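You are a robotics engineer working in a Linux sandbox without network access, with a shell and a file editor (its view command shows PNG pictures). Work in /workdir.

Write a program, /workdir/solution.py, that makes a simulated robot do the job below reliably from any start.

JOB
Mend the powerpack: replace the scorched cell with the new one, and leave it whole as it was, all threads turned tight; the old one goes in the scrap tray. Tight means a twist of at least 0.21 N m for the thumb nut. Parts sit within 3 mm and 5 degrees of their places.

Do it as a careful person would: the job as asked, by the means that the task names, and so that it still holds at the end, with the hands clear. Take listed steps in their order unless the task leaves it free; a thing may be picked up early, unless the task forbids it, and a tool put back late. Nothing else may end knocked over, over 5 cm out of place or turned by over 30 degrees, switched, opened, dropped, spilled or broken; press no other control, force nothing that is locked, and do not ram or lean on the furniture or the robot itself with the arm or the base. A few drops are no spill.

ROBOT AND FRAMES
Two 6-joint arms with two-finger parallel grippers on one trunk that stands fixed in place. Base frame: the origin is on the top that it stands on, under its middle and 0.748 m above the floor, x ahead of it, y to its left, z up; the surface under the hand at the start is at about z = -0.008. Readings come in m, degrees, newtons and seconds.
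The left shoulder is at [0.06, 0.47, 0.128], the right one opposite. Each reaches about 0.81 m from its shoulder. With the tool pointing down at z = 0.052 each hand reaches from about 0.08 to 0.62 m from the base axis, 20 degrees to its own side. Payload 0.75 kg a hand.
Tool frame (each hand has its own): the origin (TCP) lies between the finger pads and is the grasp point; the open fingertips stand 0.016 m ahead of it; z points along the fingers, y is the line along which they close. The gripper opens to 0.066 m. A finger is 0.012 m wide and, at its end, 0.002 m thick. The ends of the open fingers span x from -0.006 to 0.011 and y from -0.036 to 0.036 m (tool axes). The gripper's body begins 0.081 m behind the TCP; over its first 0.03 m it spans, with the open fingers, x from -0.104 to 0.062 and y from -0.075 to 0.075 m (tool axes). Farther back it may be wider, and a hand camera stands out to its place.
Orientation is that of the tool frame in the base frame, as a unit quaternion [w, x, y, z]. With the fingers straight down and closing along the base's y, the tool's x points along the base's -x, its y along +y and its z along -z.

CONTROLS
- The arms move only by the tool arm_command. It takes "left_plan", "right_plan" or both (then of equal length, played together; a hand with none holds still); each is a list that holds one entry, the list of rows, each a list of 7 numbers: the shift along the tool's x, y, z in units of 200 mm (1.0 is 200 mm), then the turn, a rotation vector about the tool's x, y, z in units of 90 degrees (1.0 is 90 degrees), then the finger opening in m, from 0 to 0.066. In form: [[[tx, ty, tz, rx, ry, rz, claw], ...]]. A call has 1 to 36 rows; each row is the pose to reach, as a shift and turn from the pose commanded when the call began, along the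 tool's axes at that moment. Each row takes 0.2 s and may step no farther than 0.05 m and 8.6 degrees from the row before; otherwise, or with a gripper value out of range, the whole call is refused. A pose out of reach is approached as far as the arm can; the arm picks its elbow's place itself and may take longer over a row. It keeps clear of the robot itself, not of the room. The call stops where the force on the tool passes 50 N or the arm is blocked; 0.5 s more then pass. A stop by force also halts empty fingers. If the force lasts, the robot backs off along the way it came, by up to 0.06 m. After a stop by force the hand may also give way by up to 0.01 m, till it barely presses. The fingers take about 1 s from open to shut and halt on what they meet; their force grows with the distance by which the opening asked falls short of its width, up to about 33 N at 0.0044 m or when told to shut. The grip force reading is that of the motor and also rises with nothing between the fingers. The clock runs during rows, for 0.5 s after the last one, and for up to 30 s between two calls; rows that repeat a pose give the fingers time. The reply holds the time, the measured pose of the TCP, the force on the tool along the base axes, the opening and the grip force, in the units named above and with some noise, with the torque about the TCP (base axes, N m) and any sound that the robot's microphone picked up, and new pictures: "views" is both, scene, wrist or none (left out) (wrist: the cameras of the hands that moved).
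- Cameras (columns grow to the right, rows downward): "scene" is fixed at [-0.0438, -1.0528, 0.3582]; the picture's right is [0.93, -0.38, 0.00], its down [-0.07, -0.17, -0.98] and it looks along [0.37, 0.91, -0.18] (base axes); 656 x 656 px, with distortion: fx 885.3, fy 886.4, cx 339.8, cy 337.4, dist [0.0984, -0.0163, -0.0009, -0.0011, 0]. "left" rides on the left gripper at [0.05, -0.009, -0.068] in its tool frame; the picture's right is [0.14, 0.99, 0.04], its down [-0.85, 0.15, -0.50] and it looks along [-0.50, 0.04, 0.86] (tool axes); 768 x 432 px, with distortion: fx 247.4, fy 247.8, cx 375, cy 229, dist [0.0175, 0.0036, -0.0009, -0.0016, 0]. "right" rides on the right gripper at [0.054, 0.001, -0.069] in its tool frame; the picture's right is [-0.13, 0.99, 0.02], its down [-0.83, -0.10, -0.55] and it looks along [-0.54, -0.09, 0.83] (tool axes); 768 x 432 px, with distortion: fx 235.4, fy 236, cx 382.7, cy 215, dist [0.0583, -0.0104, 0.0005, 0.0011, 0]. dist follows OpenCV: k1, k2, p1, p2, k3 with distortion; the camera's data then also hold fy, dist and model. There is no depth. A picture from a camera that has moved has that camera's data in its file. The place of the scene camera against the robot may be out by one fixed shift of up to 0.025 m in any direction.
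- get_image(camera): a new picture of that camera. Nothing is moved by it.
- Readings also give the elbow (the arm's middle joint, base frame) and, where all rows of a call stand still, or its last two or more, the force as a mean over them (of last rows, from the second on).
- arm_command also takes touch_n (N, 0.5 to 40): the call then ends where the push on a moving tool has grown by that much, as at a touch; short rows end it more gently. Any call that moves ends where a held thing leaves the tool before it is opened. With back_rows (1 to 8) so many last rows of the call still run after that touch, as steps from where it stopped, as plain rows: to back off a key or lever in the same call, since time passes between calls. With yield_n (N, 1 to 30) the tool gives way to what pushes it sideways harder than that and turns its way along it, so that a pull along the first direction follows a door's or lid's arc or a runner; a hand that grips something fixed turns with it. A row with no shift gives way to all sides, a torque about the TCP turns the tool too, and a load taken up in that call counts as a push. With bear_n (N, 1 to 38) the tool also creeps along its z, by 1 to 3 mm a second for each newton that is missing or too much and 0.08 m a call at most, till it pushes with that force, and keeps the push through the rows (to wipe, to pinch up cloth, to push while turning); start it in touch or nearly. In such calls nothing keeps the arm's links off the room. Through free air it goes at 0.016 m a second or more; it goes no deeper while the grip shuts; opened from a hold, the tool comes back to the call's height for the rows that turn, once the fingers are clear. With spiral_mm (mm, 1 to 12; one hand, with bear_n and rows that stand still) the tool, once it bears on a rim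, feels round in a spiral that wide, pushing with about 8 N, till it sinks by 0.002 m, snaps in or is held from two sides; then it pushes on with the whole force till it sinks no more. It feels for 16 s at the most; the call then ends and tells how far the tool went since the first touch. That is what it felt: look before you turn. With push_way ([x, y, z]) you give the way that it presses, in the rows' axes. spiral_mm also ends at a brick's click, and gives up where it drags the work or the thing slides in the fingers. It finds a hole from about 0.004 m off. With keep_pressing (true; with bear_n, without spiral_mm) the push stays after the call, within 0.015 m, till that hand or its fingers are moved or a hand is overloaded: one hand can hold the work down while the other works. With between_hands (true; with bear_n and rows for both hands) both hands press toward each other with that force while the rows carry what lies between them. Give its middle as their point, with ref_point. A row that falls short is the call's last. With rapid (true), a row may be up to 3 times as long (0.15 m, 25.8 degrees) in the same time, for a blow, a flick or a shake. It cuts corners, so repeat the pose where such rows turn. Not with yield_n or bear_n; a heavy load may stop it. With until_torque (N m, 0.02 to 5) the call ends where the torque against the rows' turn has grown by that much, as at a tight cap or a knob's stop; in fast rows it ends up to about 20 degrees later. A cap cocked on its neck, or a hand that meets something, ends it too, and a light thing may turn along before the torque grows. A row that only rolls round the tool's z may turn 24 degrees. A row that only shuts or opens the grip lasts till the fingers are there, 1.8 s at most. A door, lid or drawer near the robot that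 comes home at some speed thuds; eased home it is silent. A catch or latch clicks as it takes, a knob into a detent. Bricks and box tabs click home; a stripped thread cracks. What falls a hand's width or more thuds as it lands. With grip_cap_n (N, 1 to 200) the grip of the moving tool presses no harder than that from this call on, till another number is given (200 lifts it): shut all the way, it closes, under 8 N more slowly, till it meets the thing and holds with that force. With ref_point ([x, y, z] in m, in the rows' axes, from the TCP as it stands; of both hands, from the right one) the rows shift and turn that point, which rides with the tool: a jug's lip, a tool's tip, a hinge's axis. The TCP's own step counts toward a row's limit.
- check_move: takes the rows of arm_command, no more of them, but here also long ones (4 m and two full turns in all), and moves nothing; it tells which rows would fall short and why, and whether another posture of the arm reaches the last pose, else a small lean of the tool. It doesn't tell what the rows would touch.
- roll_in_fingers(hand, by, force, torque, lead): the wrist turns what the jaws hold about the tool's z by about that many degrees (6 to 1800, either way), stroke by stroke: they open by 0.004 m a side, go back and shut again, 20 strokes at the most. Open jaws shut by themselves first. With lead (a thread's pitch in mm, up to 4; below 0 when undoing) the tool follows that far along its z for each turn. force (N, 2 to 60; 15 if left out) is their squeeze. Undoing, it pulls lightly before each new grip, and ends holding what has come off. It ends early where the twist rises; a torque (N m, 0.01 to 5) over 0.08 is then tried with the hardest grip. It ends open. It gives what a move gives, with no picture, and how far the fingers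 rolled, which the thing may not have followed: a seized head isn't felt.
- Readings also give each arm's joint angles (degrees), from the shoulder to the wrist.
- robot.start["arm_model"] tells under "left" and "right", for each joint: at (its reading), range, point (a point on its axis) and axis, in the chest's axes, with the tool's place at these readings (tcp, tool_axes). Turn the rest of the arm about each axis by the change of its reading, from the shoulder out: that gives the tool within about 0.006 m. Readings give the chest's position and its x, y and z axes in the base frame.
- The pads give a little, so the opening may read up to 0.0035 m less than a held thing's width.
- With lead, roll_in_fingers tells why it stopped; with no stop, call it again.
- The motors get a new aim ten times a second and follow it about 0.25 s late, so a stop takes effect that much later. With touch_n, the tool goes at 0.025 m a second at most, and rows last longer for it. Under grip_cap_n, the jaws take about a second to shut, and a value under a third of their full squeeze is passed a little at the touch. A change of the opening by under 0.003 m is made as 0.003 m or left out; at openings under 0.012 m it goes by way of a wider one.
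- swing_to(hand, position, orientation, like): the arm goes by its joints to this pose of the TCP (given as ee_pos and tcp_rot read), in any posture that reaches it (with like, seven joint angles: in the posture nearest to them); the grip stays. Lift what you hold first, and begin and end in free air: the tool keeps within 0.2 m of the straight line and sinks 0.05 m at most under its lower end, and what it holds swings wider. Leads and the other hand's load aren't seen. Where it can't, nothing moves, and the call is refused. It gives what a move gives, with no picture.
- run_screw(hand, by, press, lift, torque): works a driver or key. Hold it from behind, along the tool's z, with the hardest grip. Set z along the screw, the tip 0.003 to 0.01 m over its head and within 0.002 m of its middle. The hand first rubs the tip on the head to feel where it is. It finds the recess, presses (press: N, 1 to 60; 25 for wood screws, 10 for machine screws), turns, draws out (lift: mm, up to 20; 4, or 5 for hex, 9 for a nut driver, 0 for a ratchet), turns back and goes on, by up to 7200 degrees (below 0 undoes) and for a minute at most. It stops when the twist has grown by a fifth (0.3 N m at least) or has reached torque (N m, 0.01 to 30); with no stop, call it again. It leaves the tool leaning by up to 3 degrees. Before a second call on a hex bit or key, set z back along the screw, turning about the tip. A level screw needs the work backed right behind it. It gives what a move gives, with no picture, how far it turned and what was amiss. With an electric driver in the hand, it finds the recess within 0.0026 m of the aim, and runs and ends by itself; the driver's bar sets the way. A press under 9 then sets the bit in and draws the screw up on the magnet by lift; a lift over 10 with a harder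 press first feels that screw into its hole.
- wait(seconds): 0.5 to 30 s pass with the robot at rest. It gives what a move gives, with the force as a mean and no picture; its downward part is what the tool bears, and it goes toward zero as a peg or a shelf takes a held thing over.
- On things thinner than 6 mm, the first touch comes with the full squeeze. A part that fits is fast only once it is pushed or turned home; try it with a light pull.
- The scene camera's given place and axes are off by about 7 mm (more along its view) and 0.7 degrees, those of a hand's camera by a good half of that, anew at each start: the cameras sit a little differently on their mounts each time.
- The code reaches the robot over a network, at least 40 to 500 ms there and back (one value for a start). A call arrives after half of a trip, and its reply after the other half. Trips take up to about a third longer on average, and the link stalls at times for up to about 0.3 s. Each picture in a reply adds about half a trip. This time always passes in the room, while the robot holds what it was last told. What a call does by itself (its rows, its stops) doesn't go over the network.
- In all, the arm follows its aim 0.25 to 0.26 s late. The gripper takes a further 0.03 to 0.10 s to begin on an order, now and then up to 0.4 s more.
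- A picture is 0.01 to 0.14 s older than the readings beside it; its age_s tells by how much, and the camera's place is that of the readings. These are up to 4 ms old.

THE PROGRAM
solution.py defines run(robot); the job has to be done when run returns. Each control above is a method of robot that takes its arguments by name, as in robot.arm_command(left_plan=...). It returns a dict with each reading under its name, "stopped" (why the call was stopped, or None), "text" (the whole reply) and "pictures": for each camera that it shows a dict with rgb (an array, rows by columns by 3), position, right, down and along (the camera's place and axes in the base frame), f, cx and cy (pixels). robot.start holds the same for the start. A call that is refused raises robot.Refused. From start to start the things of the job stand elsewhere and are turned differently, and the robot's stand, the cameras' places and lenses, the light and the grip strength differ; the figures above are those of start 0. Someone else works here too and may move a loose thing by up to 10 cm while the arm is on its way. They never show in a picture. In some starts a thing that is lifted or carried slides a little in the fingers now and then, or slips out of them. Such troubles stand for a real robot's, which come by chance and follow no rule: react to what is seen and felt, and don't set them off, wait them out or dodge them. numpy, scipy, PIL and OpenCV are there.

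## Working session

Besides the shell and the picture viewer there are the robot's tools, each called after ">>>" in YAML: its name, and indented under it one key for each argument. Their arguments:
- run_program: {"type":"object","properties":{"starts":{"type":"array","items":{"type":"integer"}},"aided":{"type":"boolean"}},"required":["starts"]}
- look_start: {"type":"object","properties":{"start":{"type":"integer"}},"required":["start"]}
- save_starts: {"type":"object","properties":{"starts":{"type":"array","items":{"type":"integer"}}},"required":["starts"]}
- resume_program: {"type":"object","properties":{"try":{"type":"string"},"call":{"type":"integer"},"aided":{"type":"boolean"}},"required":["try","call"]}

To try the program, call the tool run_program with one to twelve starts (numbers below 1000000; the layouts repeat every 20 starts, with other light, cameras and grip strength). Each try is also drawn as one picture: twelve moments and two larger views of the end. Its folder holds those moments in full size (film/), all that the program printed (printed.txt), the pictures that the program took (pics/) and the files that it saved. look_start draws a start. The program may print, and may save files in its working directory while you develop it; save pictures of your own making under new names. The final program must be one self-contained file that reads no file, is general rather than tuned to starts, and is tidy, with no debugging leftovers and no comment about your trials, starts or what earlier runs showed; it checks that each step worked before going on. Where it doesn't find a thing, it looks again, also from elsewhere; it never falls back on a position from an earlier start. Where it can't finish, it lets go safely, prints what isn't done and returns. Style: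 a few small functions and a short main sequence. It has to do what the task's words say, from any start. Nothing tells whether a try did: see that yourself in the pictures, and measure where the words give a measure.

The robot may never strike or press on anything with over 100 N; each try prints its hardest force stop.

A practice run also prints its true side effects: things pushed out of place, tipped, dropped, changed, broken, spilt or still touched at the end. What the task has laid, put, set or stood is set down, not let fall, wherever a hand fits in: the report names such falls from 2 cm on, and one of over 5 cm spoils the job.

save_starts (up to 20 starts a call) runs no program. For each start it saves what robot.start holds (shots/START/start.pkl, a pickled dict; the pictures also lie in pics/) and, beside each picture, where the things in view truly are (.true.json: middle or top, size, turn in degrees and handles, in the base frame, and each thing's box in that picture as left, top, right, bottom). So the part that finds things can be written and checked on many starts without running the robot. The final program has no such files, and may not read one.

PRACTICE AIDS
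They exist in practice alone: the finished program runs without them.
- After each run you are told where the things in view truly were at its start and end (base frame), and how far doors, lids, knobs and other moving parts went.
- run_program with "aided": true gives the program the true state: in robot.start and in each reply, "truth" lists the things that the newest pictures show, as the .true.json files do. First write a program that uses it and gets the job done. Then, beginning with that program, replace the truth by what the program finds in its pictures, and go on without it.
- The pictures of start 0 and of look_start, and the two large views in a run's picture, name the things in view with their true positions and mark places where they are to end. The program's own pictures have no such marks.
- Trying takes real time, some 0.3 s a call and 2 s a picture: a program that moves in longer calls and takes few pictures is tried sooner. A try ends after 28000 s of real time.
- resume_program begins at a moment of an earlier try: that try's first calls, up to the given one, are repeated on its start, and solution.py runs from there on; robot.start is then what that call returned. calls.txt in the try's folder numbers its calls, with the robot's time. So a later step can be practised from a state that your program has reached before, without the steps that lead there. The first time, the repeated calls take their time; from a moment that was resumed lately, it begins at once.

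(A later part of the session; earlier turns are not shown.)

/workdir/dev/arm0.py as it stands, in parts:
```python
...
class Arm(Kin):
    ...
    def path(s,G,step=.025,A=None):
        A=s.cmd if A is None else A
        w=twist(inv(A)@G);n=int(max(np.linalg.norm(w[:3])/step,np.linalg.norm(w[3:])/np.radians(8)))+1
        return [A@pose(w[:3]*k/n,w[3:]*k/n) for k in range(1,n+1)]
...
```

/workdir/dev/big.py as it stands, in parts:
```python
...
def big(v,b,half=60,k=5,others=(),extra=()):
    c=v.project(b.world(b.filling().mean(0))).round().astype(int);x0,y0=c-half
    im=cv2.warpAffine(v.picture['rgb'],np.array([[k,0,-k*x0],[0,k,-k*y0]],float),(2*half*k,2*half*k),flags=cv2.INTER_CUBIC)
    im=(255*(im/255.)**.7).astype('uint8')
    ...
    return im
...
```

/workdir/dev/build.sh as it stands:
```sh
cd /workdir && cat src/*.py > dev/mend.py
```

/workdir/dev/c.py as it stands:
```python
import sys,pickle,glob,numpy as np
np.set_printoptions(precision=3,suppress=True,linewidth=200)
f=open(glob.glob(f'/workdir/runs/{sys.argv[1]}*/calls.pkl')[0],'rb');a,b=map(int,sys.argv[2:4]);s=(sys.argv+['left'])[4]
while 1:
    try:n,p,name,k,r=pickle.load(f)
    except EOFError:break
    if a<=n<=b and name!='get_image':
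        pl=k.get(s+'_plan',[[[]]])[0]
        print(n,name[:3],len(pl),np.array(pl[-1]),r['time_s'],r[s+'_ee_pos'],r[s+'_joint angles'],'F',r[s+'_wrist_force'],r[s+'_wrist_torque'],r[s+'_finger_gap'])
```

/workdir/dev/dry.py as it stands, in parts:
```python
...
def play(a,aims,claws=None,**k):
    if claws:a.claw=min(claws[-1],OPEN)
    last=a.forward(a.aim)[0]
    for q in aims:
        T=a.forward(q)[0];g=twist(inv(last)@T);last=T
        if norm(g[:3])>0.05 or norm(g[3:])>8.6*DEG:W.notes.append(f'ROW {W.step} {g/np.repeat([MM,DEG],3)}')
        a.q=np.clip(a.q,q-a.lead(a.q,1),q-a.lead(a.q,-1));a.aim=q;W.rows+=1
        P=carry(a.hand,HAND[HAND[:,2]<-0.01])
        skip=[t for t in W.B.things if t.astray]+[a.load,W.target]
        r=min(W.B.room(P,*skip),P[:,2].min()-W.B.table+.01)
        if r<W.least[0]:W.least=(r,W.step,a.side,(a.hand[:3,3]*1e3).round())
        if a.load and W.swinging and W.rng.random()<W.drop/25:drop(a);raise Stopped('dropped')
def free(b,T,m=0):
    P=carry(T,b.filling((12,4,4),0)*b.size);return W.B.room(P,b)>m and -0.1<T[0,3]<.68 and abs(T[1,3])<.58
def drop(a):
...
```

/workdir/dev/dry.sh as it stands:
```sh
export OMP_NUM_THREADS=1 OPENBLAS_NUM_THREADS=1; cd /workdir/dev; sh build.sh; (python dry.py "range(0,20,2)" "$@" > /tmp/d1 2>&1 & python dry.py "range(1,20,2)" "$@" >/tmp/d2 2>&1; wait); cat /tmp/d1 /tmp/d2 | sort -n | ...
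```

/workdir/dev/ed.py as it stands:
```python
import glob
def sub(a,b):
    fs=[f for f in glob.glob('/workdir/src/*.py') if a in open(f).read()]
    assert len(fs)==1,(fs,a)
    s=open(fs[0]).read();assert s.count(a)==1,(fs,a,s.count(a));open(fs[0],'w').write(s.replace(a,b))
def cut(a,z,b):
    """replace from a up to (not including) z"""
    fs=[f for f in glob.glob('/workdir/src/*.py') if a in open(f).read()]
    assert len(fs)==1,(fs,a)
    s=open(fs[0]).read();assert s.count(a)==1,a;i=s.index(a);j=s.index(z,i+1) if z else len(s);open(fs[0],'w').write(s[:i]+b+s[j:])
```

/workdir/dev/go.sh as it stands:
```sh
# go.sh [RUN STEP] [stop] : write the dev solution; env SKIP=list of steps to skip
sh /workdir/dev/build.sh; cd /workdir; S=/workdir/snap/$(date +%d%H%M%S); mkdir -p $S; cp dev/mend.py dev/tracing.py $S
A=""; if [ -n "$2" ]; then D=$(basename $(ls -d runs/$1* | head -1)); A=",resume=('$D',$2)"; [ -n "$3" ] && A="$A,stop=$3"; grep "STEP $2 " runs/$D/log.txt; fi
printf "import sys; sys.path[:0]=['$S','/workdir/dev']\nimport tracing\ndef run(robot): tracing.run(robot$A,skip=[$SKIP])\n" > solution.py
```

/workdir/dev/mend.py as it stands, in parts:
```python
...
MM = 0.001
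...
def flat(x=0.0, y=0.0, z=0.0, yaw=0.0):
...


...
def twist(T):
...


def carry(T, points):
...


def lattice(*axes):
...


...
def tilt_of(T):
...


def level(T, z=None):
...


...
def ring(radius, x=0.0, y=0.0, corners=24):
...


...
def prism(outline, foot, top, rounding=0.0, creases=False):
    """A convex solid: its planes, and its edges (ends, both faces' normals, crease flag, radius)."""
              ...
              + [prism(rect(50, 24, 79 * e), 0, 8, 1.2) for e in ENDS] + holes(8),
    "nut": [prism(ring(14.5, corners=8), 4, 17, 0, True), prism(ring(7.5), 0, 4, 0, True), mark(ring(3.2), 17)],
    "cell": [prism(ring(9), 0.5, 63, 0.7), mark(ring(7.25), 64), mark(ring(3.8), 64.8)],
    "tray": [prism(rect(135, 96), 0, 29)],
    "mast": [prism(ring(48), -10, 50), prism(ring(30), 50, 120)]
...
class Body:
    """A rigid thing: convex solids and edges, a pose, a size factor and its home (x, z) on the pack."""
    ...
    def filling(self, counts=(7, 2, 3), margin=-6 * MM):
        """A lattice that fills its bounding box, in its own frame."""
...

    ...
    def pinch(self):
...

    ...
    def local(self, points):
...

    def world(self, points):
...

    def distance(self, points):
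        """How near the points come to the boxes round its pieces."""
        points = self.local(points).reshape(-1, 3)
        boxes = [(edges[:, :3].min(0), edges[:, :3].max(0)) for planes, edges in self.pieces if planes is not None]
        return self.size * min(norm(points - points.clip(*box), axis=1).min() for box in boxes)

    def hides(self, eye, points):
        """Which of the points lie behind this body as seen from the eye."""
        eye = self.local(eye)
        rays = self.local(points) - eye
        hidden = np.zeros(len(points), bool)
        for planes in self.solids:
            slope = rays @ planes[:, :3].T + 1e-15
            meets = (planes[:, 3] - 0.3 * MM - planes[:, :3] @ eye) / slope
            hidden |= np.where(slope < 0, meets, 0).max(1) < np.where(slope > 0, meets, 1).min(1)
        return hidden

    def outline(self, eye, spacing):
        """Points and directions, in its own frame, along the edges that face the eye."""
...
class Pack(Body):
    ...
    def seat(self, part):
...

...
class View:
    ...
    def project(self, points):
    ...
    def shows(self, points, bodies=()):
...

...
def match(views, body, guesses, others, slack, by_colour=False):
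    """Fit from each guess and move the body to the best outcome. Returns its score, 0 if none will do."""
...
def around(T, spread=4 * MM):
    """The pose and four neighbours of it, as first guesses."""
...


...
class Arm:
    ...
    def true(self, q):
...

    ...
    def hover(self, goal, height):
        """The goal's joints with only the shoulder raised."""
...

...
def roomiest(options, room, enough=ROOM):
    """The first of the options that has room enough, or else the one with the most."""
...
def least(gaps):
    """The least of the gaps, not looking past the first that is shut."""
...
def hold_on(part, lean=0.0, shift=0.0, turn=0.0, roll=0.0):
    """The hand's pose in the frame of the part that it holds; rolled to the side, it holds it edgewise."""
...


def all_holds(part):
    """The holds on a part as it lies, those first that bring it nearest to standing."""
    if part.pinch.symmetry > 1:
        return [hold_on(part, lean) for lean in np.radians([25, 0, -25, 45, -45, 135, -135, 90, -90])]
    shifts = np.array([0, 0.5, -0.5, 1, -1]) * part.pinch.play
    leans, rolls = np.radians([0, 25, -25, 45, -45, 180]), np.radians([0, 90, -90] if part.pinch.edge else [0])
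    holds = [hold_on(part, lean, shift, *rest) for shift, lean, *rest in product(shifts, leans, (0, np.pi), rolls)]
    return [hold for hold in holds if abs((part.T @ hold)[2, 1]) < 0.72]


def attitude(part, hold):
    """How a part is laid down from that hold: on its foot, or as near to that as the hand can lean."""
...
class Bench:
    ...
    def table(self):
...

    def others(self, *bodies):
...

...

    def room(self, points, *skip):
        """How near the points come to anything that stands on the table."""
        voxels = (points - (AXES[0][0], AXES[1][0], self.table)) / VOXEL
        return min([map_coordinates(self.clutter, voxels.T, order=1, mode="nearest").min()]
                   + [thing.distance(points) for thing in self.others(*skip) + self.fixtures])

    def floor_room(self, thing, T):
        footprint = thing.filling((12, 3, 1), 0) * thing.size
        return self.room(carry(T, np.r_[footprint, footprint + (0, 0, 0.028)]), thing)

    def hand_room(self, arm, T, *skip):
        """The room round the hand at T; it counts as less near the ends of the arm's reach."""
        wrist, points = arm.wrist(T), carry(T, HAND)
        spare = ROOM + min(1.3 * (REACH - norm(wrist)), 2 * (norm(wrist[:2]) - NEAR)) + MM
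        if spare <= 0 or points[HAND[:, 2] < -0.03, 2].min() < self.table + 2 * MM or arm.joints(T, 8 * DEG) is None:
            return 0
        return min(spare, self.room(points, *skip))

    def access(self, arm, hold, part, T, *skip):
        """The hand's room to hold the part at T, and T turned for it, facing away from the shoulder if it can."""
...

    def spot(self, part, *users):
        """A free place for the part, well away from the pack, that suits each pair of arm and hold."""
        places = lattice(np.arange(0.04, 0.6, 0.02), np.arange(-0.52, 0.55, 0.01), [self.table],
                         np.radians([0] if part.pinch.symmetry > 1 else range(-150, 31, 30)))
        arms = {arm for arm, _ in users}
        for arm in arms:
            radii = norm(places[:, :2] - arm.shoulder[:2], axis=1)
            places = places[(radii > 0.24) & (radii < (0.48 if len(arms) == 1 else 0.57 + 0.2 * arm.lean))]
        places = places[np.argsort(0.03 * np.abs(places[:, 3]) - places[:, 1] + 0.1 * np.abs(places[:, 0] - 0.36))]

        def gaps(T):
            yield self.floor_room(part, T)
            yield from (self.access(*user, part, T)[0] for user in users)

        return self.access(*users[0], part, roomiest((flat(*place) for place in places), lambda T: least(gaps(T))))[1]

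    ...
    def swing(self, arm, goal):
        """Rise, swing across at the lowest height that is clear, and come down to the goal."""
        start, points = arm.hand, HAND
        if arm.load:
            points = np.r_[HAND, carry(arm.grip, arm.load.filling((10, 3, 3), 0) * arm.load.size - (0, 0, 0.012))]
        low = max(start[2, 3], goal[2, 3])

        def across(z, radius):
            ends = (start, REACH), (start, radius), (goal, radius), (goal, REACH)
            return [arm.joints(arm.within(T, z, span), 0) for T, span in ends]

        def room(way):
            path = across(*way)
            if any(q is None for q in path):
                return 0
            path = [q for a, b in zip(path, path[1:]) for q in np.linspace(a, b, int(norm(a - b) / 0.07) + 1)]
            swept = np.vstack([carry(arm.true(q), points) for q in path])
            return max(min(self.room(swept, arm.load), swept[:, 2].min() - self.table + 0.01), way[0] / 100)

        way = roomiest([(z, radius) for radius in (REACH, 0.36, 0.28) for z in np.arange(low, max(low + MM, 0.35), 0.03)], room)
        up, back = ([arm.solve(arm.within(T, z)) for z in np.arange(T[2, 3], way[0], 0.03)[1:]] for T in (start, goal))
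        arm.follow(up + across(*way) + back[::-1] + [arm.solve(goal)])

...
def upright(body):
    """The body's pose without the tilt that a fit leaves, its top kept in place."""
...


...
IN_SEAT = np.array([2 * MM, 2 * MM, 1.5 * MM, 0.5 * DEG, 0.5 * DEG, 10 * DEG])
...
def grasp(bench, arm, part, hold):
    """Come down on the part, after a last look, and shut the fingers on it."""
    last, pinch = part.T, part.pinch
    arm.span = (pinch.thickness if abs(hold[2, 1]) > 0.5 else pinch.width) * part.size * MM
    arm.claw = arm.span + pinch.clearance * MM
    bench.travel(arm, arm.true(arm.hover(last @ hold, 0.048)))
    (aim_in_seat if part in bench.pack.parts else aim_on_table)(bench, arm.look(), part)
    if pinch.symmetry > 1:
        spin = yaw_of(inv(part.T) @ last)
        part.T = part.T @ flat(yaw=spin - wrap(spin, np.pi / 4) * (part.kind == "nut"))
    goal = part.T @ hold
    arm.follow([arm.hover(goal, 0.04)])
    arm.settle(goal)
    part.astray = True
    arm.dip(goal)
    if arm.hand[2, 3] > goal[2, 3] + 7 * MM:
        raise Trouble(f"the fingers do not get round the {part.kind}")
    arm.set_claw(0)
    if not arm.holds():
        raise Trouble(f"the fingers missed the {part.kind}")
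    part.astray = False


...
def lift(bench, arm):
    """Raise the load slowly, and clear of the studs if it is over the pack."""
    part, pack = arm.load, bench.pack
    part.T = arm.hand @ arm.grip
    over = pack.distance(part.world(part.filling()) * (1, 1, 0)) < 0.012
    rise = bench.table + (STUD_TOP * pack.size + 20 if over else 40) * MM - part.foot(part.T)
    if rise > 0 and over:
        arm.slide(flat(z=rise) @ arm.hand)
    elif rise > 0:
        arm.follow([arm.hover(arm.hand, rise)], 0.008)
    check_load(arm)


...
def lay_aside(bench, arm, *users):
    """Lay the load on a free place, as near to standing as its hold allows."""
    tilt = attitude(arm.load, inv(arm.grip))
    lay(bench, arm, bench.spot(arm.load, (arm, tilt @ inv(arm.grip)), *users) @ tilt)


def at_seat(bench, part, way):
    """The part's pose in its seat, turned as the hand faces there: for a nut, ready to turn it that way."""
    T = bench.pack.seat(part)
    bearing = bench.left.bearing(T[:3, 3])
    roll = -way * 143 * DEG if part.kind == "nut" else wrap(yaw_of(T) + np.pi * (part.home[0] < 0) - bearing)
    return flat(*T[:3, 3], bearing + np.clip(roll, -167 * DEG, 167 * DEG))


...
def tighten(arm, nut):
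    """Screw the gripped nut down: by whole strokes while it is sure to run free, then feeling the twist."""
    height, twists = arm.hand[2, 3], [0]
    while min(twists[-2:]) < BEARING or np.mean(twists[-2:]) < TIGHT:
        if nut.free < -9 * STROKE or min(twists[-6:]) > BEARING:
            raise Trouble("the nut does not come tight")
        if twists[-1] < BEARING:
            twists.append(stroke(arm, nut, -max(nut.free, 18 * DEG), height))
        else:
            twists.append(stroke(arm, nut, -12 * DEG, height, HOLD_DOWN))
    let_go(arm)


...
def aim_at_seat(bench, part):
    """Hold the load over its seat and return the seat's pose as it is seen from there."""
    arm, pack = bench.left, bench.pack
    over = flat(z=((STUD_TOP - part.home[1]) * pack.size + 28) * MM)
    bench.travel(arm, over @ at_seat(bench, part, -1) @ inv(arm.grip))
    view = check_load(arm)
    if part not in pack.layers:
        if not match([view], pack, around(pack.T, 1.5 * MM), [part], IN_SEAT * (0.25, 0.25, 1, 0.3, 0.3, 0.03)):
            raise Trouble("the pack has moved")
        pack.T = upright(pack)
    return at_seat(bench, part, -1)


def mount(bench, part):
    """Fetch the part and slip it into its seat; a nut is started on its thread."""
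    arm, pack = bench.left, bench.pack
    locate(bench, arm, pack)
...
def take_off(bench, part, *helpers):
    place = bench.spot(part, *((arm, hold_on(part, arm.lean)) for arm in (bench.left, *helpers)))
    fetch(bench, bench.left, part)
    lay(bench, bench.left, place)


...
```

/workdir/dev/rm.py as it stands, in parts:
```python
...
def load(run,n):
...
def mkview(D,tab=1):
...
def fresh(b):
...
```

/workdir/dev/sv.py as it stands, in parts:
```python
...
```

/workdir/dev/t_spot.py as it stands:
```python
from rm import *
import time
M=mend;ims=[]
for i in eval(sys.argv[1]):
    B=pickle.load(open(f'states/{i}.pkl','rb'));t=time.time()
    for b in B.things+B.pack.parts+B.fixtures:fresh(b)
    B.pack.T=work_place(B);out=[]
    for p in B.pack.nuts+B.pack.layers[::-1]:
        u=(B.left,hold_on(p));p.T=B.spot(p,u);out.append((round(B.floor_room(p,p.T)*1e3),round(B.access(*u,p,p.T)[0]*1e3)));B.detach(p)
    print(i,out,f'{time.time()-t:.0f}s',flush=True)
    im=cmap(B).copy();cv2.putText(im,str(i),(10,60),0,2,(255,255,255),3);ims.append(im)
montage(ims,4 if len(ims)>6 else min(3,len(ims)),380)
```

```bash
cd /workdir/dev; python c.py 048 565 574 | cut -c1-200; cat big.py; python big.py 048:113 048:124 048:128 048:129 048:134 048:135
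```

```text
565 arm 16 [-0.042  0.344  0.265 -0.098  0.019 -0.005  0.038] 1390.6 [0.3778, 0.5103, 0.0627] [-8.5, -4.0, 0.0, 129.2, 3.1, 44.4, -101.6] F [0.9, -0.4, 5.2] [-0.11, 0.24, -0.03] 0.038
567 arm 4 [ 0.002 -0.004  0.035  0.014 -0.     0.001  0.038] 1392.4 [0.3759, 0.5112, 0.0539] [-8.4, -2.5, 0.0, 129.2, 2.4, 44.3, -101.0] F [-5.0, 0.4, 3.1] [-0.05, 0.08, 0.05] 0.038
568 arm 10 [ 0.002  0.014 -0.031 -0.012  0.002 -0.003  0.038] 1395.0 [0.3753, 0.5104, 0.0539] [-8.4, -2.5, 0.0, 129.2, 2.3, 44.5, -100.8] F [-2.0, 0.9, -4.2] [0.0, -0.25, 0.05] 0.038
569 arm 10 [ 0.     0.002 -0.    -0.001  0.    -0.     0.038] 1397.6 [0.376, 0.5104, 0.0541] [-8.4, -2.5, 0.0, 129.2, 2.6, 44.3, -100.9] F [-2.8, 1.0, -3.7] [-0.03, -0.1, 0.05] 0.038
570 arm 10 [ 0.     0.001 -0.    -0.001  0.     0.002  0.038] 1400.1 [0.3765, 0.5108, 0.0542] [-8.4, -2.5, 0.0, 129.2, 2.3, 44.1, -100.7] F [-2.5, 0.8, -3.7] [-0.02, -0.25, 0.01] 0.038
571 arm 23 [-0.01  -0.104  0.209  0.089 -0.014 -0.003  0.038] 1405.3 [0.3642, 0.5096, 0.0178] [-8.5, 4.1, 0.0, 129.2, 2.3, 44.6, -101.2] F [-8.5, 0.3, 9.9] [0.03, 0.22, 0.02] 0.0387
572 arm 5 [-0.001 -0.013  0.032  0.013 -0.002 -0.     0.038] 1406.9 [0.3626, 0.5091, 0.009] [-8.5, 5.7, 0.0, 129.2, 2.4, 44.1, -101.2] F [-5.3, -1.1, 3.1] [-0.01, 0.11, -0.01] 0.038
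573 arm 3 [ 0.002  0.005 -0.026 -0.008  0.003  0.002  0.   ] 1408.5 [0.3622, 0.5089, 0.0091] [-8.5, 5.7, 0.0, 129.2, 2.5, 44.2, -101.3] F [1.0, -0.6, 0.3] [0.1, -0.16, -0.05] 0.0174
574 arm 3 [-0.001 -0.002 -0.     0.001 -0.001  0.001  0.039] 1410.2 [0.3622, 0.5085, 0.0095] [-8.5, 5.7, 0.0, 129.2, 2.5, 44.3, -101.4] F [0.6, 0.0, -3.5] [0.12, -0.23, -0.01] 0.0385
# big.py RUN:n[:half] ... : enlarged crops round the last matched body with its outline
from rm import *
def big(v,b,half=60,k=5,others=(),extra=()):
    c=v.project(b.world(b.filling().mean(0))).round().astype(int);x0,y0=c-half
    im=cv2.warpAffine(v.picture['rgb'],np.array([[k,0,-k*x0],[0,k,-k*y0]],float),(2*half*k,2*half*k),flags=cv2.INTER_CUBIC)
    im=(255*(im/255.)**.7).astype('uint8')
    for b,col in zip([b,*extra],[(0,255,0),(255,0,255),(255,255,0)]):
        p,_=b.outline(v.eye,3/v.focal[0]);p=b.world(p);p=p[v.shows(p,[b,*others])]
        for x,y in v.project(p):cv2.circle(im,(int((x-x0)*k),int((y-y0)*k)),1,col,-1)
    return im
if __name__=='__main__':
    ims=[]
    for a in sys.argv[1:]:
        r,n,h=(a.split(':')+['55'])[:3];D,ms=load(r,n);ims.append(big(mkview(D),ms[0][0],int(h),max(1,round(260/int(h))),extra=[m[0] for m in ms[1:]]))
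    montage(ims,min(3,len(ims)),480)
```

View /tmp/a.png

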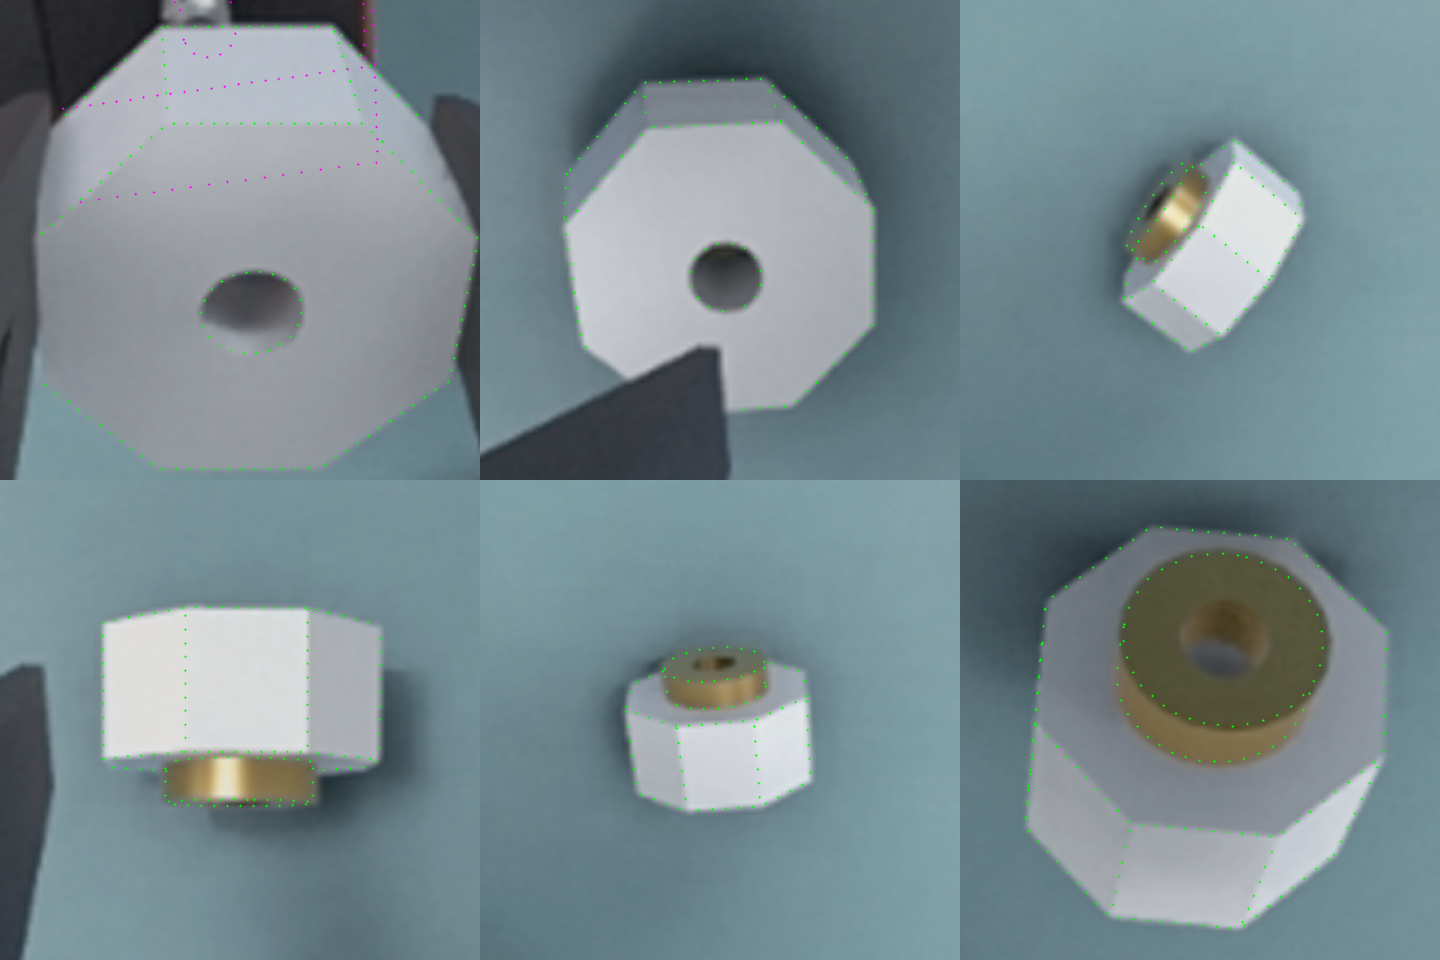

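```bash
cd /workdir/dev; cat > t_stud.py <<'E'
from rm import *
for d in sorted(glob.glob('/workdir/runs/0[34]*')):
    run=os.path.basename(d)
    for p in sorted(glob.glob(d+'/ov/*.pkl')):
        n=int(os.path.basename(p)[:-4])
        if n<20:continue
        try:D,ms=load(run,n)
        except Exception as e:continue
        if len(ms)==2 and ms[1][0].kind=='pack':
            v=mkview(D,0);part=ms[0][0];pack,T0=ms[1][:2];fresh(pack);fresh(part)
            # where it went in
            k=n+1
            while 1:
                try:D2,m2=load(run,k+1)
                except Exception:break
                if m2 and m2[0][0].kind==part.kind:k+=1
                else:break
            try:E=load(run,k)[1][0][0].T[:2,3]
            except Exception:continue
            out=[]
            for sl in [(.25,.25,1,.3,.3,.03),(.25,.25,.1,.05,.05,.03),(.5,.5,.02,.01,.01,.03),(.5,.5,.3,.01,.01,.03)]:
                pack.T=T0;s=match([v],pack,around(T0,1.5*MM),[part],IN_SEAT*sl);pack.T=upright(pack);out.append(f'{s:.2f}{(pack.seat(part)[:2,3]-E)*1e3}')
            pack.T=T0
            print(run,n,part.kind,'before',(pack.seat(part)[:2,3]-E)*1e3,*out)
E
python t_stud.py
```

```text
032_start3 103 cell before [ 1.3 -3.8] 0.70[ 1.  -3.8] 0.70[ 0.9 -3.7] 0.70[ 0.9 -3.7] 0.70[ 0.8 -3.7]
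032_start3 79 cell before [-152.2 -398.4] 0.69[-151.9 -397.9] 0.68[-152.  -397.9] 0.68[-152.  -397.8] 0.68[-152.  -397.8]
032_start3 87 cell before [-151.6 -400.9] 0.69[-151.6 -400.6] 0.68[-151.7 -400.6] 0.67[-151.7 -400.7] 0.68[-151.7 -400.7]
032_start3 95 cell before [-150.5 -398.5] 0.71[-150.7 -398.3] 0.70[-150.8 -398.3] 0.70[-150.8 -398.3] 0.71[-150.8 -398.3]
035_start3 150 nut before [-0.4  0.8] 0.80[0.3 2.3] 0.79[-0.   0.7] 0.78[-0.   0.7] 0.80[-0.   0.7]
037_start41 45 nut before [ 0.5 -1. ] 0.60[ 0.8 -0.4] 0.57[ 0.7 -0.4] 0.56[ 0.7 -0.5] 0.57[ 0.7 -0.4]
037_start41 54 nut before [-0.4 -1. ] 0.77[ 0.2 -0.8] 0.73[ 0.1 -0.9] 0.72[ 0.  -0.9] 0.76[ 0.1 -0.9]
048_start52 113 nut before [0.2 1.8] 0.68[-0.5  1.9] 0.00[0.2 1.8] 0.00[0.2 1.8] 0.00[0.2 1.8]
048_start52 77 cell before [0.3 0.7] 0.62[0.5 0.4] 0.62[ 1.1 -0.2] 0.62[ 1.  -0.1] 0.63[ 1.  -0.1]
```

```bash
cd /workdir/dev; cat > /tmp/x.py <<'E'
from rm import *
ims=[]
for n,k in((113,1),(109,0)):
    D,ms=load('048',n);v=mkview(D,0);pack,T0=ms[k][:2];fresh(pack)
    K=2;im=cv2.resize(v.picture['rgb'],None,fx=K,fy=K,interpolation=cv2.INTER_CUBIC);im=(255*(im/255.)**.6).astype('uint8')
    for T,col in((pack.T,(0,255,0)),):
        pack.T=T;p,_=pack.outline(v.eye,3/v.focal[0]);p=pack.world(p);p=p[v.shows(p,[pack]+[ms[0][0]]*k)]
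        for x,y in v.project(p):cv2.circle(im,(int((x+.5)*K),int((y+.5)*K)),1,col,-1)
    ims.append(im[:,400:1150])
cv2.imwrite('/tmp/a.png',np.hstack(ims)[:,:,::-1])
E
PYTHONPATH=$PYTHONPATH:. python /tmp/x.py
```

```text
(no output)
```

View /tmp/a.png

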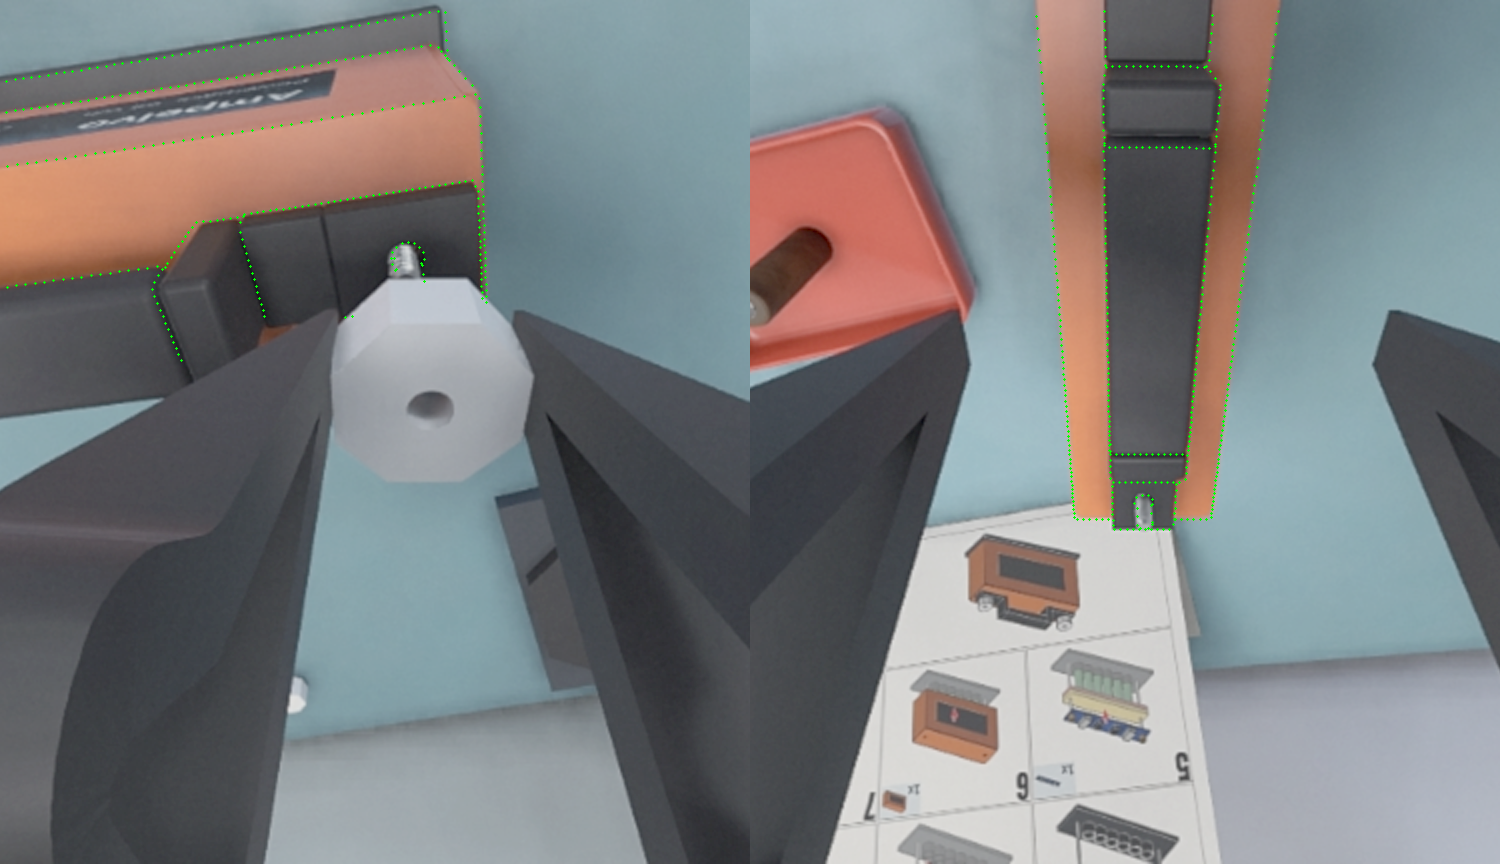

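```bash
cd /workdir/dev; python - <<'E'
from ed import *
sub('''    arm.claw = arm.span + pinch.clearance * MM
''','''    drift = abs(twist(inv(last @ hold) @ arm.true(arm.hover(last @ hold, 0.015)))[1])  # the hand comes down in an arc
    arm.claw = arm.span + pinch.clearance * MM + 2 * drift
''')
sub("prism(ring(7.5), 0, 4, 0, True)","prism(ring(7.4), 0, 4, 0, True)")
sub('''    "tray": [''','''    "stud": [prism(ring(2.45), 0, 12.2)],
    "tray": [''')
sub("    while min(twists[-2:]) < BEARING or np.mean(twists[-2:]) < TIGHT:","    while twists[-1] < 1.5 * TIGHT and (min(twists[-2:]) < BEARING or np.mean(twists[-2:]) < TIGHT):")
sub("* pack.size + 28) * MM)","* pack.size + (45 if part in pack.nuts else 28)) * MM)")
sub('''        pack.T = upright(pack)
    return at_seat''','''        pack.T = upright(pack)
    if part in pack.nuts:  # the parts round its stud lie a little off, as their holes have play
        pack.T = level(pack.T, bench.table)
        stud = Body("stud", pack.seat(part), pack.size)
        match([view], stud, around(stud.T, MM), [part], IN_SEAT * (1, 1, 0.01, 0.1, 0.1, 0.01))
        pack.T = flat(*(stud.T - pack.seat(part))[:2, 3]) @ pack.T
    return at_seat''')
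cut("    def distance(self, points):","    def hides(",'''    def distance(self, points):
        """How near each point comes to the boxes round its pieces."""
        points = self.local(points)
        boxes = [(edges[:, :3].min(0), edges[:, :3].max(0)) for planes, edges in self.pieces if planes is not None]
        return self.size * np.min([norm(points - points.clip(*box), axis=-1) for box in boxes], axis=0)

''')
sub("over = pack.distance(part.world(part.filling()) * (1, 1, 0)) < 0.012","over = pack.distance(part.world(part.filling()) * (1, 1, 0)).min() < 0.012")
cut("    def room(self, points, *skip):","    def hand_room(",'''    def room(self, points, *skip):
        """How near each point comes to anything that stands on the table."""
        voxels = (points - (AXES[0][0], AXES[1][0], self.table)) / VOXEL
        return np.min([map_coordinates(self.clutter, voxels.T, order=1, mode="nearest").T]
                      + [thing.distance(points) for thing in self.others(*skip) + self.fixtures], axis=0)

    def floor_room(self, thing, T):
        footprint = carry(T, thing.filling((12, 3, 2), 0) * thing.size)
        return self.room(np.r_[footprint, footprint * (1, 1, 0) + (0, 0, self.table + 0.028)], thing).min()

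''')
sub("return min(spare, self.room(points, *skip))","return min(spare, self.room(points, *skip).min())")
cut("        def room(way):","        up, back =",'''        def ease(way):
            path = across(*way)
            if any(q is None for q in path):
                return 0
            path = [q for a, b in zip(path, path[1:]) for q in np.linspace(a, b, int(norm(a - b) / 0.07) + 1)]
            swept = np.array([carry(arm.true(q), points) for q in path])
            gaps = np.minimum(self.room(swept, arm.load), swept[..., 2] - self.table + 0.01).min(1)
            return 1 / (1 + (np.maximum(1 - gaps / ROOM, 0) ** 2).sum())

        heights = np.arange(low, max(low + MM, 0.35), 0.03)
        way = roomiest([(z, radius) for radius in (REACH, 0.36, 0.28) for z in heights], ease, 0.99)
''')
cut("    def spot(self, part, *users):","        arms = {",'''    def spot(self, part, users, tilt=np.eye(4)):
        """A free place for the part, well away from the pack, that suits each pair of arm and hold."""
        yaws = [0] if part.pinch.symmetry > 1 and tilt_of(tilt) < DEG else np.radians(range(-180, 180, 30))
        places = lattice(np.arange(0.04, 0.6, 0.02), np.arange(-0.52, 0.55, 0.01), [self.table], yaws)
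''')
sub("        return self.access(*users[0], part, roomiest((flat(*place) for place in places), lambda T: least(gaps(T))))[1]",
'''        T = roomiest((flat(*place) @ tilt for place in places), lambda T: least(gaps(T)))
        return self.access(*users[0], part, T)[1]''')
cut("    tilt = attitude(arm.load, inv(arm.grip))","\n\ndef at_seat",'''    part, hold = arm.load, inv(arm.grip)
    tilt = attitude(part, hold)
    users = [(user, inv(tilt) @ next_hold) for user, next_hold in users]
    if part.pinch.symmetry > 1 and tilt_of(tilt) > DEG:
        users = [(arm, hold_on(part, 45 * DEG))]
    lay(bench, arm, bench.spot(part, [(arm, hold), *users], tilt))
''')
sub("place = bench.spot(part, *((arm, hold_on(part, arm.lean)) for arm in (bench.left, *helpers)))","place = bench.spot(part, [(arm, hold_on(part, arm.lean)) for arm in (bench.left, *helpers)])")
sub("[25, 0, -25, 45, -45, 135, -135, 90, -90]","[25, 0, -25, 45, -45, 90, -90, 135, -135]")
E
sed -i 's/r=min(W.B.room(P,\*skip),/r=min(W.B.room(P,*skip).min(),/; s/return W.B.room(P,b)>m/return W.B.room(P,b).min()>m/' dry.py
sh dry.sh "[0]" 0.05 0.02 | cut -c1-220
```

```text
0 0 ok 45s rows 2532 looks 109 least -5 take off handle left [412. 382. 331.] [] 1 
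1 0 ok 23s rows 2287 looks 90 least 1 put on handle left [165. 42. 92.] [] 0 
2 0 ok 28s rows 2103 looks 86 least -5 put on nut left [344. 506. 234.] [] 0 
3 0 ok 57s rows 3195 looks 122 least -5 put on nut left [342. 515. 106.] [] 3 
4 0 ok 13s rows 1698 looks 86 least 2 put on handle left [300. 226. 90.] [] 0 
5 0 ok 35s rows 2711 looks 118 least -5 bring pack into reach left [392. 121. 236.] [] 5 
6 0 ok 42s rows 2068 looks 90 least -2 take off handle left [355. 528. 251.] [] 0 
7 0 ok 24s rows 2383 looks 90 least -5 scrap old cell right [ 302. -476. 308.] [] 0 
8 0 ok 31s rows 2310 looks 91 least -0 fit new cell right [ 310. -470. 327.] [] 1 
9 0 ok 21s rows 2511 looks 104 least -5 scrap old cell right [ 301. -472. 309.] [] 1 
10 0 ok 33s rows 3027 looks 113 least 0 put on handle left [206. 72. 100.] [] 1 
11 0 ok 28s rows 2465 looks 90 least 3 put on handle left [166. 124. 85.] [] 0 
12 0 ok 21s rows 2385 looks 103 least 0 put on handle left [277. 162. 94.] [] 1 
13 0 ok 52s rows 3425 looks 130 least 3 put on handle left [129. 120. 86.] [] 4 
14 0 ok 15s rows 2178 looks 86 least 2 put on handle left [409. 141. 92.] [] 0 
15 0 ok 40s rows 3085 looks 113 least -5 take off handle left [386. 319. 215.] [] 2 
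16 0 ok 36s rows 3003 looks 108 least -5 put on nut left [325. 474. 202.] [] 2 
17 0 FAIL 26s rows 1459 looks 52 least -5 fit new cell right [ 92. -250. 327.] ['fit new cell: there is no room for the hand'] 1 [('cell', 90, array([94., 10.]))]
18 0 FAIL 45s rows 1908 looks 83 least -5 scrap old cell right [ 336. -462. 307.] ['put on handle: there is no room for the hand'] 2 [('handle', -90, array([275., 164.]))]
19 0 ok 23s rows 2337 looks 91 least 2 put on handle left [393. 140. 95.] [] 1 
```

```bash
cd /workdir/dev; sed -i 's/p.T=B.spot(p,u)/p.T=B.spot(p,[u])/' t_spot.py; python t_spot.py "[0,2,3,15,16,17]"; cat mkstates.py; ls /workdir/shots | head -30 | tr '\n' ' '
```

```text
0 [(63, 25), (33, 25), (32, 27), (29, 48), (32, 23), (29, 26), (34, 26)] 16s
2 [(71, 24), (53, 24), (27, 26), (26, 52), (29, 25), (32, 24), (30, 25)] 18s
3 [(65, 23), (46, 24), (24, 23), (28, 50), (24, 24), (30, 25), (31, 24)] 23s
15 [(52, 24), (22, 31), (26, 29), (32, 48), (31, 28), (24, 25), (32, 31)] 15s
16 [(70, 24), (53, 24), (25, 22), (24, 41), (31, 23), (28, 25), (24, 29)] 15s
17 [(67, 25), (52, 24), (25, 22), (29, 52), (36, 27), (34, 31), (28, 25)] 19s
from rm import *
R={0:'047_start40',1:'036',3:'032',4:'047_start44',6:'046_start46',7:'046_start47',8:'046_start48',9:'042',10:'046_start50',11:'047_start51',12:'044',13:'046_start53',14:'047_start54',15:'046_start55',16:'046_start56',17:'047_start57',18:'047_start58',19:'046_start59'}
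for a in sys.argv[1:]:R={int(a.split('=')[0]):a.split('=')[1]}
os.makedirs('states',exist_ok=True)
for i,r in R.items():
    try:
        n,p,B=state(r,1);B.clutter=recarve(r);pickle.dump(B,open(f'states/{i}.pkl','wb'))
    except Exception as e:print(i,r,repr(e))
0 1 10 11 12 13 14 15 16 17 18 19 2 3 4 5 6 7 8 9 
```

View /tmp/a.png

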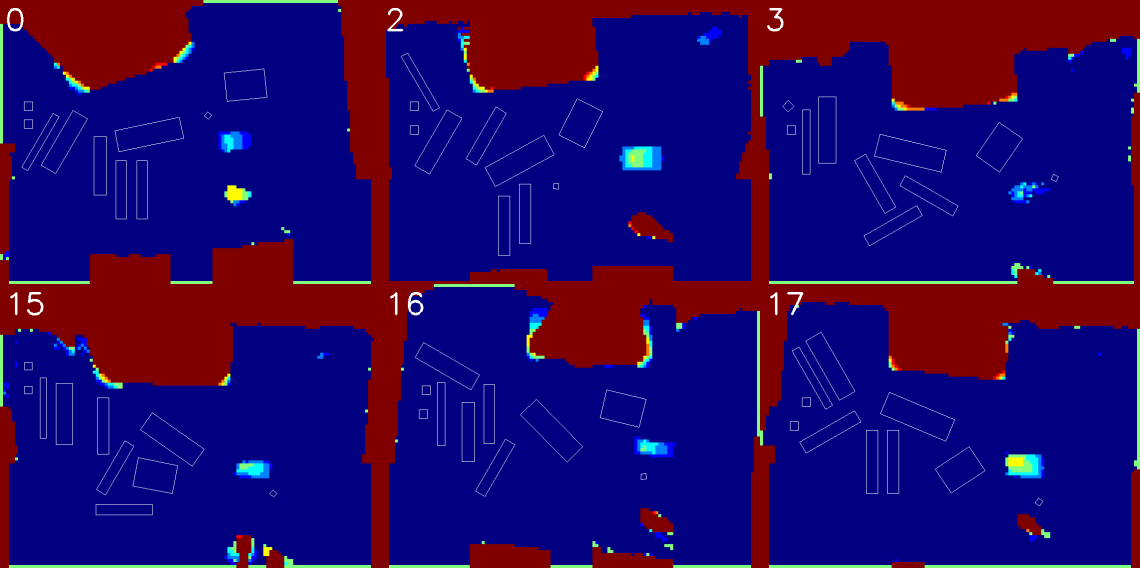

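```bash
cd /workdir/dev; python - <<'E'
from ed import *
sub("np.arange(-0.52, 0.55, 0.01)","np.arange(-0.49, 0.495, 0.01)")
E
sh build.sh; export OMP_NUM_THREADS=1 OPENBLAS_NUM_THREADS=1; (python t_spot.py "range(0,20,2)" & python t_spot.py "range(1,20,2)"; wait) | sort -n; sh go.sh 048 17
```

```text
0 [(89, 31), (33, 36), (25, 24), (29, 49), (29, 27), (32, 26), (33, 26)] 15s
1 [(121, 65), (32, 35), (24, 24), (24, 38), (44, 26), (38, 23), (18, 15)] 17s
2 [(101, 40), (33, 35), (29, 46), (26, 58), (24, 24), (32, 24), (30, 25)] 13s
3 [(111, 50), (32, 35), (24, 23), (28, 50), (25, 24), (23, 23), (25, 24)] 20s
4 [(122, 65), (34, 36), (30, 64), (30, 58), (28, 28), (30, 24), (30, 31)] 9s
5 [(114, 52), (32, 35), (35, 40), (27, 63), (34, 26), (31, 23), (15, 8)] 19s
6 [(117, 56), (53, 30), (25, 24), (30, 49), (57, 26), (22, 16), (12, 10)] 21s
7 [(122, 65), (33, 36), (25, 24), (23, 49), (37, 27), (25, 25), (21, 26)] 17s
8 [(94, 34), (31, 35), (33, 31), (26, 64), (44, 25), (32, 25), (22, 17)] 15s
9 [(121, 65), (33, 35), (30, 63), (27, 58), (24, 28), (40, 27), (34, 26)] 9s
10 [(121, 65), (31, 34), (31, 39), (26, 67), (34, 26), (29, 30), (28, 25)] 14s
11 [(122, 65), (34, 36), (25, 22), (24, 62), (31, 24), (24, 23), (54, 24)] 15s
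12 [(111, 56), (31, 35), (27, 63), (29, 62), (27, 34), (37, 22), (23, 25)] 9s
13 [(121, 65), (35, 36), (24, 23), (23, 23), (45, 28), (22, 26), (32, 25)] 17s
14 [(122, 65), (33, 36), (30, 64), (29, 58), (27, 28), (42, 27), (29, 26)] 8s
15 [(82, 24), (29, 32), (30, 25), (23, 53), (30, 29), (24, 25), (23, 16)] 17s
16 [(70, 24), (53, 24), (25, 22), (24, 41), (31, 23), (28, 25), (24, 29)] 9s
17 [(70, 28), (51, 24), (23, 29), (29, 73), (31, 35), (29, 24), (28, 47)] 14s
18 [(122, 65), (33, 36), (40, 40), (29, 61), (58, 27), (23, 33), (23, 23)] 10s
19 [(92, 30), (34, 31), (30, 56), (30, 58), (29, 28), (43, 27), (29, 26)] 9s
[560 p121]  === STEP 17 put_on nut t1375 cpu27
```

```bash
cd /workdir/dev; python - <<'E'
from ed import *
sub("        places = lattice(np.arange(0.04, 0.6, 0.02), np.arange(-0.49, 0.495, 0.01)","""        limit = 0.525 if part.kind == "hood" else 0.445  # the outermost strip is kept for the tall hood
        places = lattice(np.arange(0.04, 0.6, 0.02), np.arange(-0.44, limit, 0.01)""")
E
sh build.sh; export OMP_NUM_THREADS=1 OPENBLAS_NUM_THREADS=1; (python t_spot.py "[0,2,6,8,16]" & python t_spot.py "[1,5,7,15,17]"; wait) | sort -n; sh go.sh 048 17
```

```text
0 [(116, 66), (48, 27), (26, 24), (34, 23), (32, 23), (29, 26), (34, 26)] 10s
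1 [(134, 80), (32, 30), (25, 23), (33, 67), (26, 34), (31, 25), (38, 23)] 8s
2 [(151, 90), (33, 35), (34, 40), (26, 26), (30, 24), (32, 24), (24, 31)] 8s
5 [(163, 101), (32, 35), (38, 40), (37, 26), (25, 34), (23, 25), (31, 23)] 9s
6 [(166, 80), (53, 30), (26, 23), (35, 33), (28, 35), (26, 26), (23, 13)] 13s
7 [(111, 61), (33, 26), (26, 24), (36, 66), (29, 35), (32, 26), (25, 25)] 7s
8 [(143, 82), (31, 35), (38, 32), (25, 28), (33, 28), (18, 19), (6, 6)] 23s
15 [(133, 70), (34, 36), (24, 22), (23, 22), (30, 29), (24, 23), (8, 7)] 17s
16 [(117, 55), (33, 35), (30, 43), (23, 35), (42, 26), (41, 24), (27, 25)] 10s
17 [(116, 55), (31, 35), (27, 43), (25, 23), (28, 24), (29, 28), (26, 50)] 8s
[560 p121]  === STEP 17 put_on nut t1375 cpu27
```

>>> resume_program:
  try: "048_start52"
  call: 560
  aided: true

```text
start 52: the program crashed; ended at 1421 s after 19 calls; force stops 0; side effects: pack nut1 is still touched; picture: runs/049_start52/film.png
truly, at the start (base frame, m): powerpack base middle [0.292, 0.136, 0.059], turned -10.0 degrees; cell middle [0.054, -0.295, 0.025], turned -134.0 degrees; pack hood middle [0.292, 0.136, 0.053], turned -10.0 degrees; carrying handle middle [0.292, 0.136, 0.124], turned -10.0 degrees; thumb nut middle [0.2, 0.152, 0.123], turned -10.0 degrees; thumb nut middle [0.384, 0.12, 0.123], turned -10.0 degrees; pack scrap top [0.265, -0.021, -0.006], turned 93.0 degrees; scrap tray middle [0.265, -0.021, 0.005], turned 93.0 degrees
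truly, at the end (base frame, m): powerpack base middle [0.26, 0.139, 0.059], turned -11.0 degrees; pack hood middle [0.259, 0.14, 0.053], turned -11.0 degrees; carrying handle middle [0.26, 0.139, 0.124], turned -11.0 degrees; thumb nut middle [0.168, 0.157, 0.123], turned 139.0 degrees; thumb nut middle [0.352, 0.122, 0.184], turned -110.0 degrees; scorched cell middle [0.266, -0.023, 0.029], turned 113.0 degrees; pack scrap top [0.265, -0.021, -0.006], turned 93.0 degrees; scrap tray middle [0.265, -0.021, 0.005], turned 93.0 degrees; leaflet middle [0.557, -0.067, 0.114], turned -88.0 degrees
Traceback (most recent call last):
  File "solution.py", line 3, in run
    def run(robot): tracing.run(robot,resume=('048_start52',17),skip=[])
                    ~~~~~~~~~~~^^^^^^^^^^^^^^^^^^^^^^^^^^^^^^^^^^^^^^^^^
  File "/workdir/snap/04181244/tracing.py", line 109, in run
    try:mend.run(R)
        ~~~~~~~~^^^
  File "/workdir/snap/04181244/mend.py", line 1573, in run
    while steps and attempt(bench, *steps[0]):
                    ~~~~~~~^^^^^^^^^^^^^^^^^^
  File "/workdir/snap/04181244/tracing.py", line 103, in attempt
    log('=== STEP',k[0],step.__name__,*map(fmt,a),f't{R.t:.0f} cpu{time.process_time():.0f}');return att(bench,step,*a)
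                                                                                                     ~~~^^^^^^^^^^^^^^^
  File "/workdir/snap/04181244/mend.py", line 1554, in attempt
    step(bench, *parts)
    ~~~~^^^^^^^^^^^^^^^
  File "/workdir/snap/04181244/mend.py", line 1538, in put_on
    mount(bench, part)
    ~~~~~^^^^^^^^^^^^^
  File "/workdir/snap/04181244/mend.py", line 1435, in mount
    seat = aim_at_seat(bench, part)
  File "/workdir/snap/04181244/mend.py", line 1425, in aim_at_seat
    match([view], stud, around(stud.T, MM), [part], IN_SEAT * (1, 1, 0.01, 0.1, 0.1, 0.01))
    ~~~~~^^^^^^^^^^^^^^^^^^^^^^^^^^^^^^^^^^^^^^^^^^^^^^^^^^^^^^^^^^^^^^^^^^^^^^^^^^^^^^^^^^
  File "/workdir/snap/04181244/tracing.py", line 58, in match2
    log('match',b.kind,f'{s:.2f} c{v.colour_share(b,others):.2f}','d',mend.twist(np.linalg.inv(T0)@b.T)/U,truth(b),f'mytilt{mend.tilt_of(b.T)/U[3]:.0f}'*(len(vs)>1))
                                   ~~~~~~~~~~~~~~^^^^^^^^^^
  File "/workdir/snap/04181244/mend.py", line 415, in colour_share
    hits = self.read(self.coloured(kind), body.world(points))
                     ~~~~~~~~~~~~~^^^^^^
  File "/workdir/snap/04181244/mend.py", line 402, in coloured
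    hue, spread, saturation, darkest, brightest = COLOURS[kind]
                                                  ~~~~~~~^^^^^^
KeyError: 'stud'
```

```bash
cd /workdir/dev; sed -i 's/c{v.colour_share(b,others):.2f}/c{b.kind!="stud" and v.colour_share(b,others):.2f}/' tracing.py; python - <<'E'
from ed import *
sub("(0.48 if len(arms) == 1","(0.54 if len(arms) == 1")
E
sh build.sh; python t_spot.py "[6,8,15]"; cp /tmp/a.png /tmp/b.png; ls ../runs/049*/ov; python - <<'E'
from big import *
D,ms=load('049',126);v=mkview(D);print([(m[0].kind,m[-1],twist(inv(m[1])@m[0].T)*1e3) for m in ms])
im=big(v,ms[2][0],28,5);a=cv2.imread('/tmp/b.png');cv2.imwrite('/tmp/a.png',np.hstack([a,cv2.resize(im,(len(a),len(a)))[:,:,::-1]]))
E
```

```text
6 [(166, 80), (53, 30), (26, 23), (35, 33), (28, 35), (26, 26), (23, 13)] 20s
8 [(143, 82), (31, 35), (38, 39), (26, 64), (33, 28), (7, 15), (6, 5)] 33s
15 [(133, 70), (34, 36), (24, 22), (23, 22), (30, 29), (24, 23), (15, 13)] 25s
122.jpg
122.pkl
123.jpg
123.pkl
124.jpg
124.pkl
125.jpg
125.pkl
126.jpg
126.pkl
[('nut', np.float64(0.665304868453082), array([-0. , -0.1,  0. ,  2.5, -1.6,  0.4])), ('pack', np.float64(0.6880990891173169), array([-1.8,  0.2, -0.4,  2.3,  6.6,  2.1])), ('stud', np.float64(0.48136457218309436), array([-0.1,  0.2,  0. , -0. , -0. , -0. ]))]
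```

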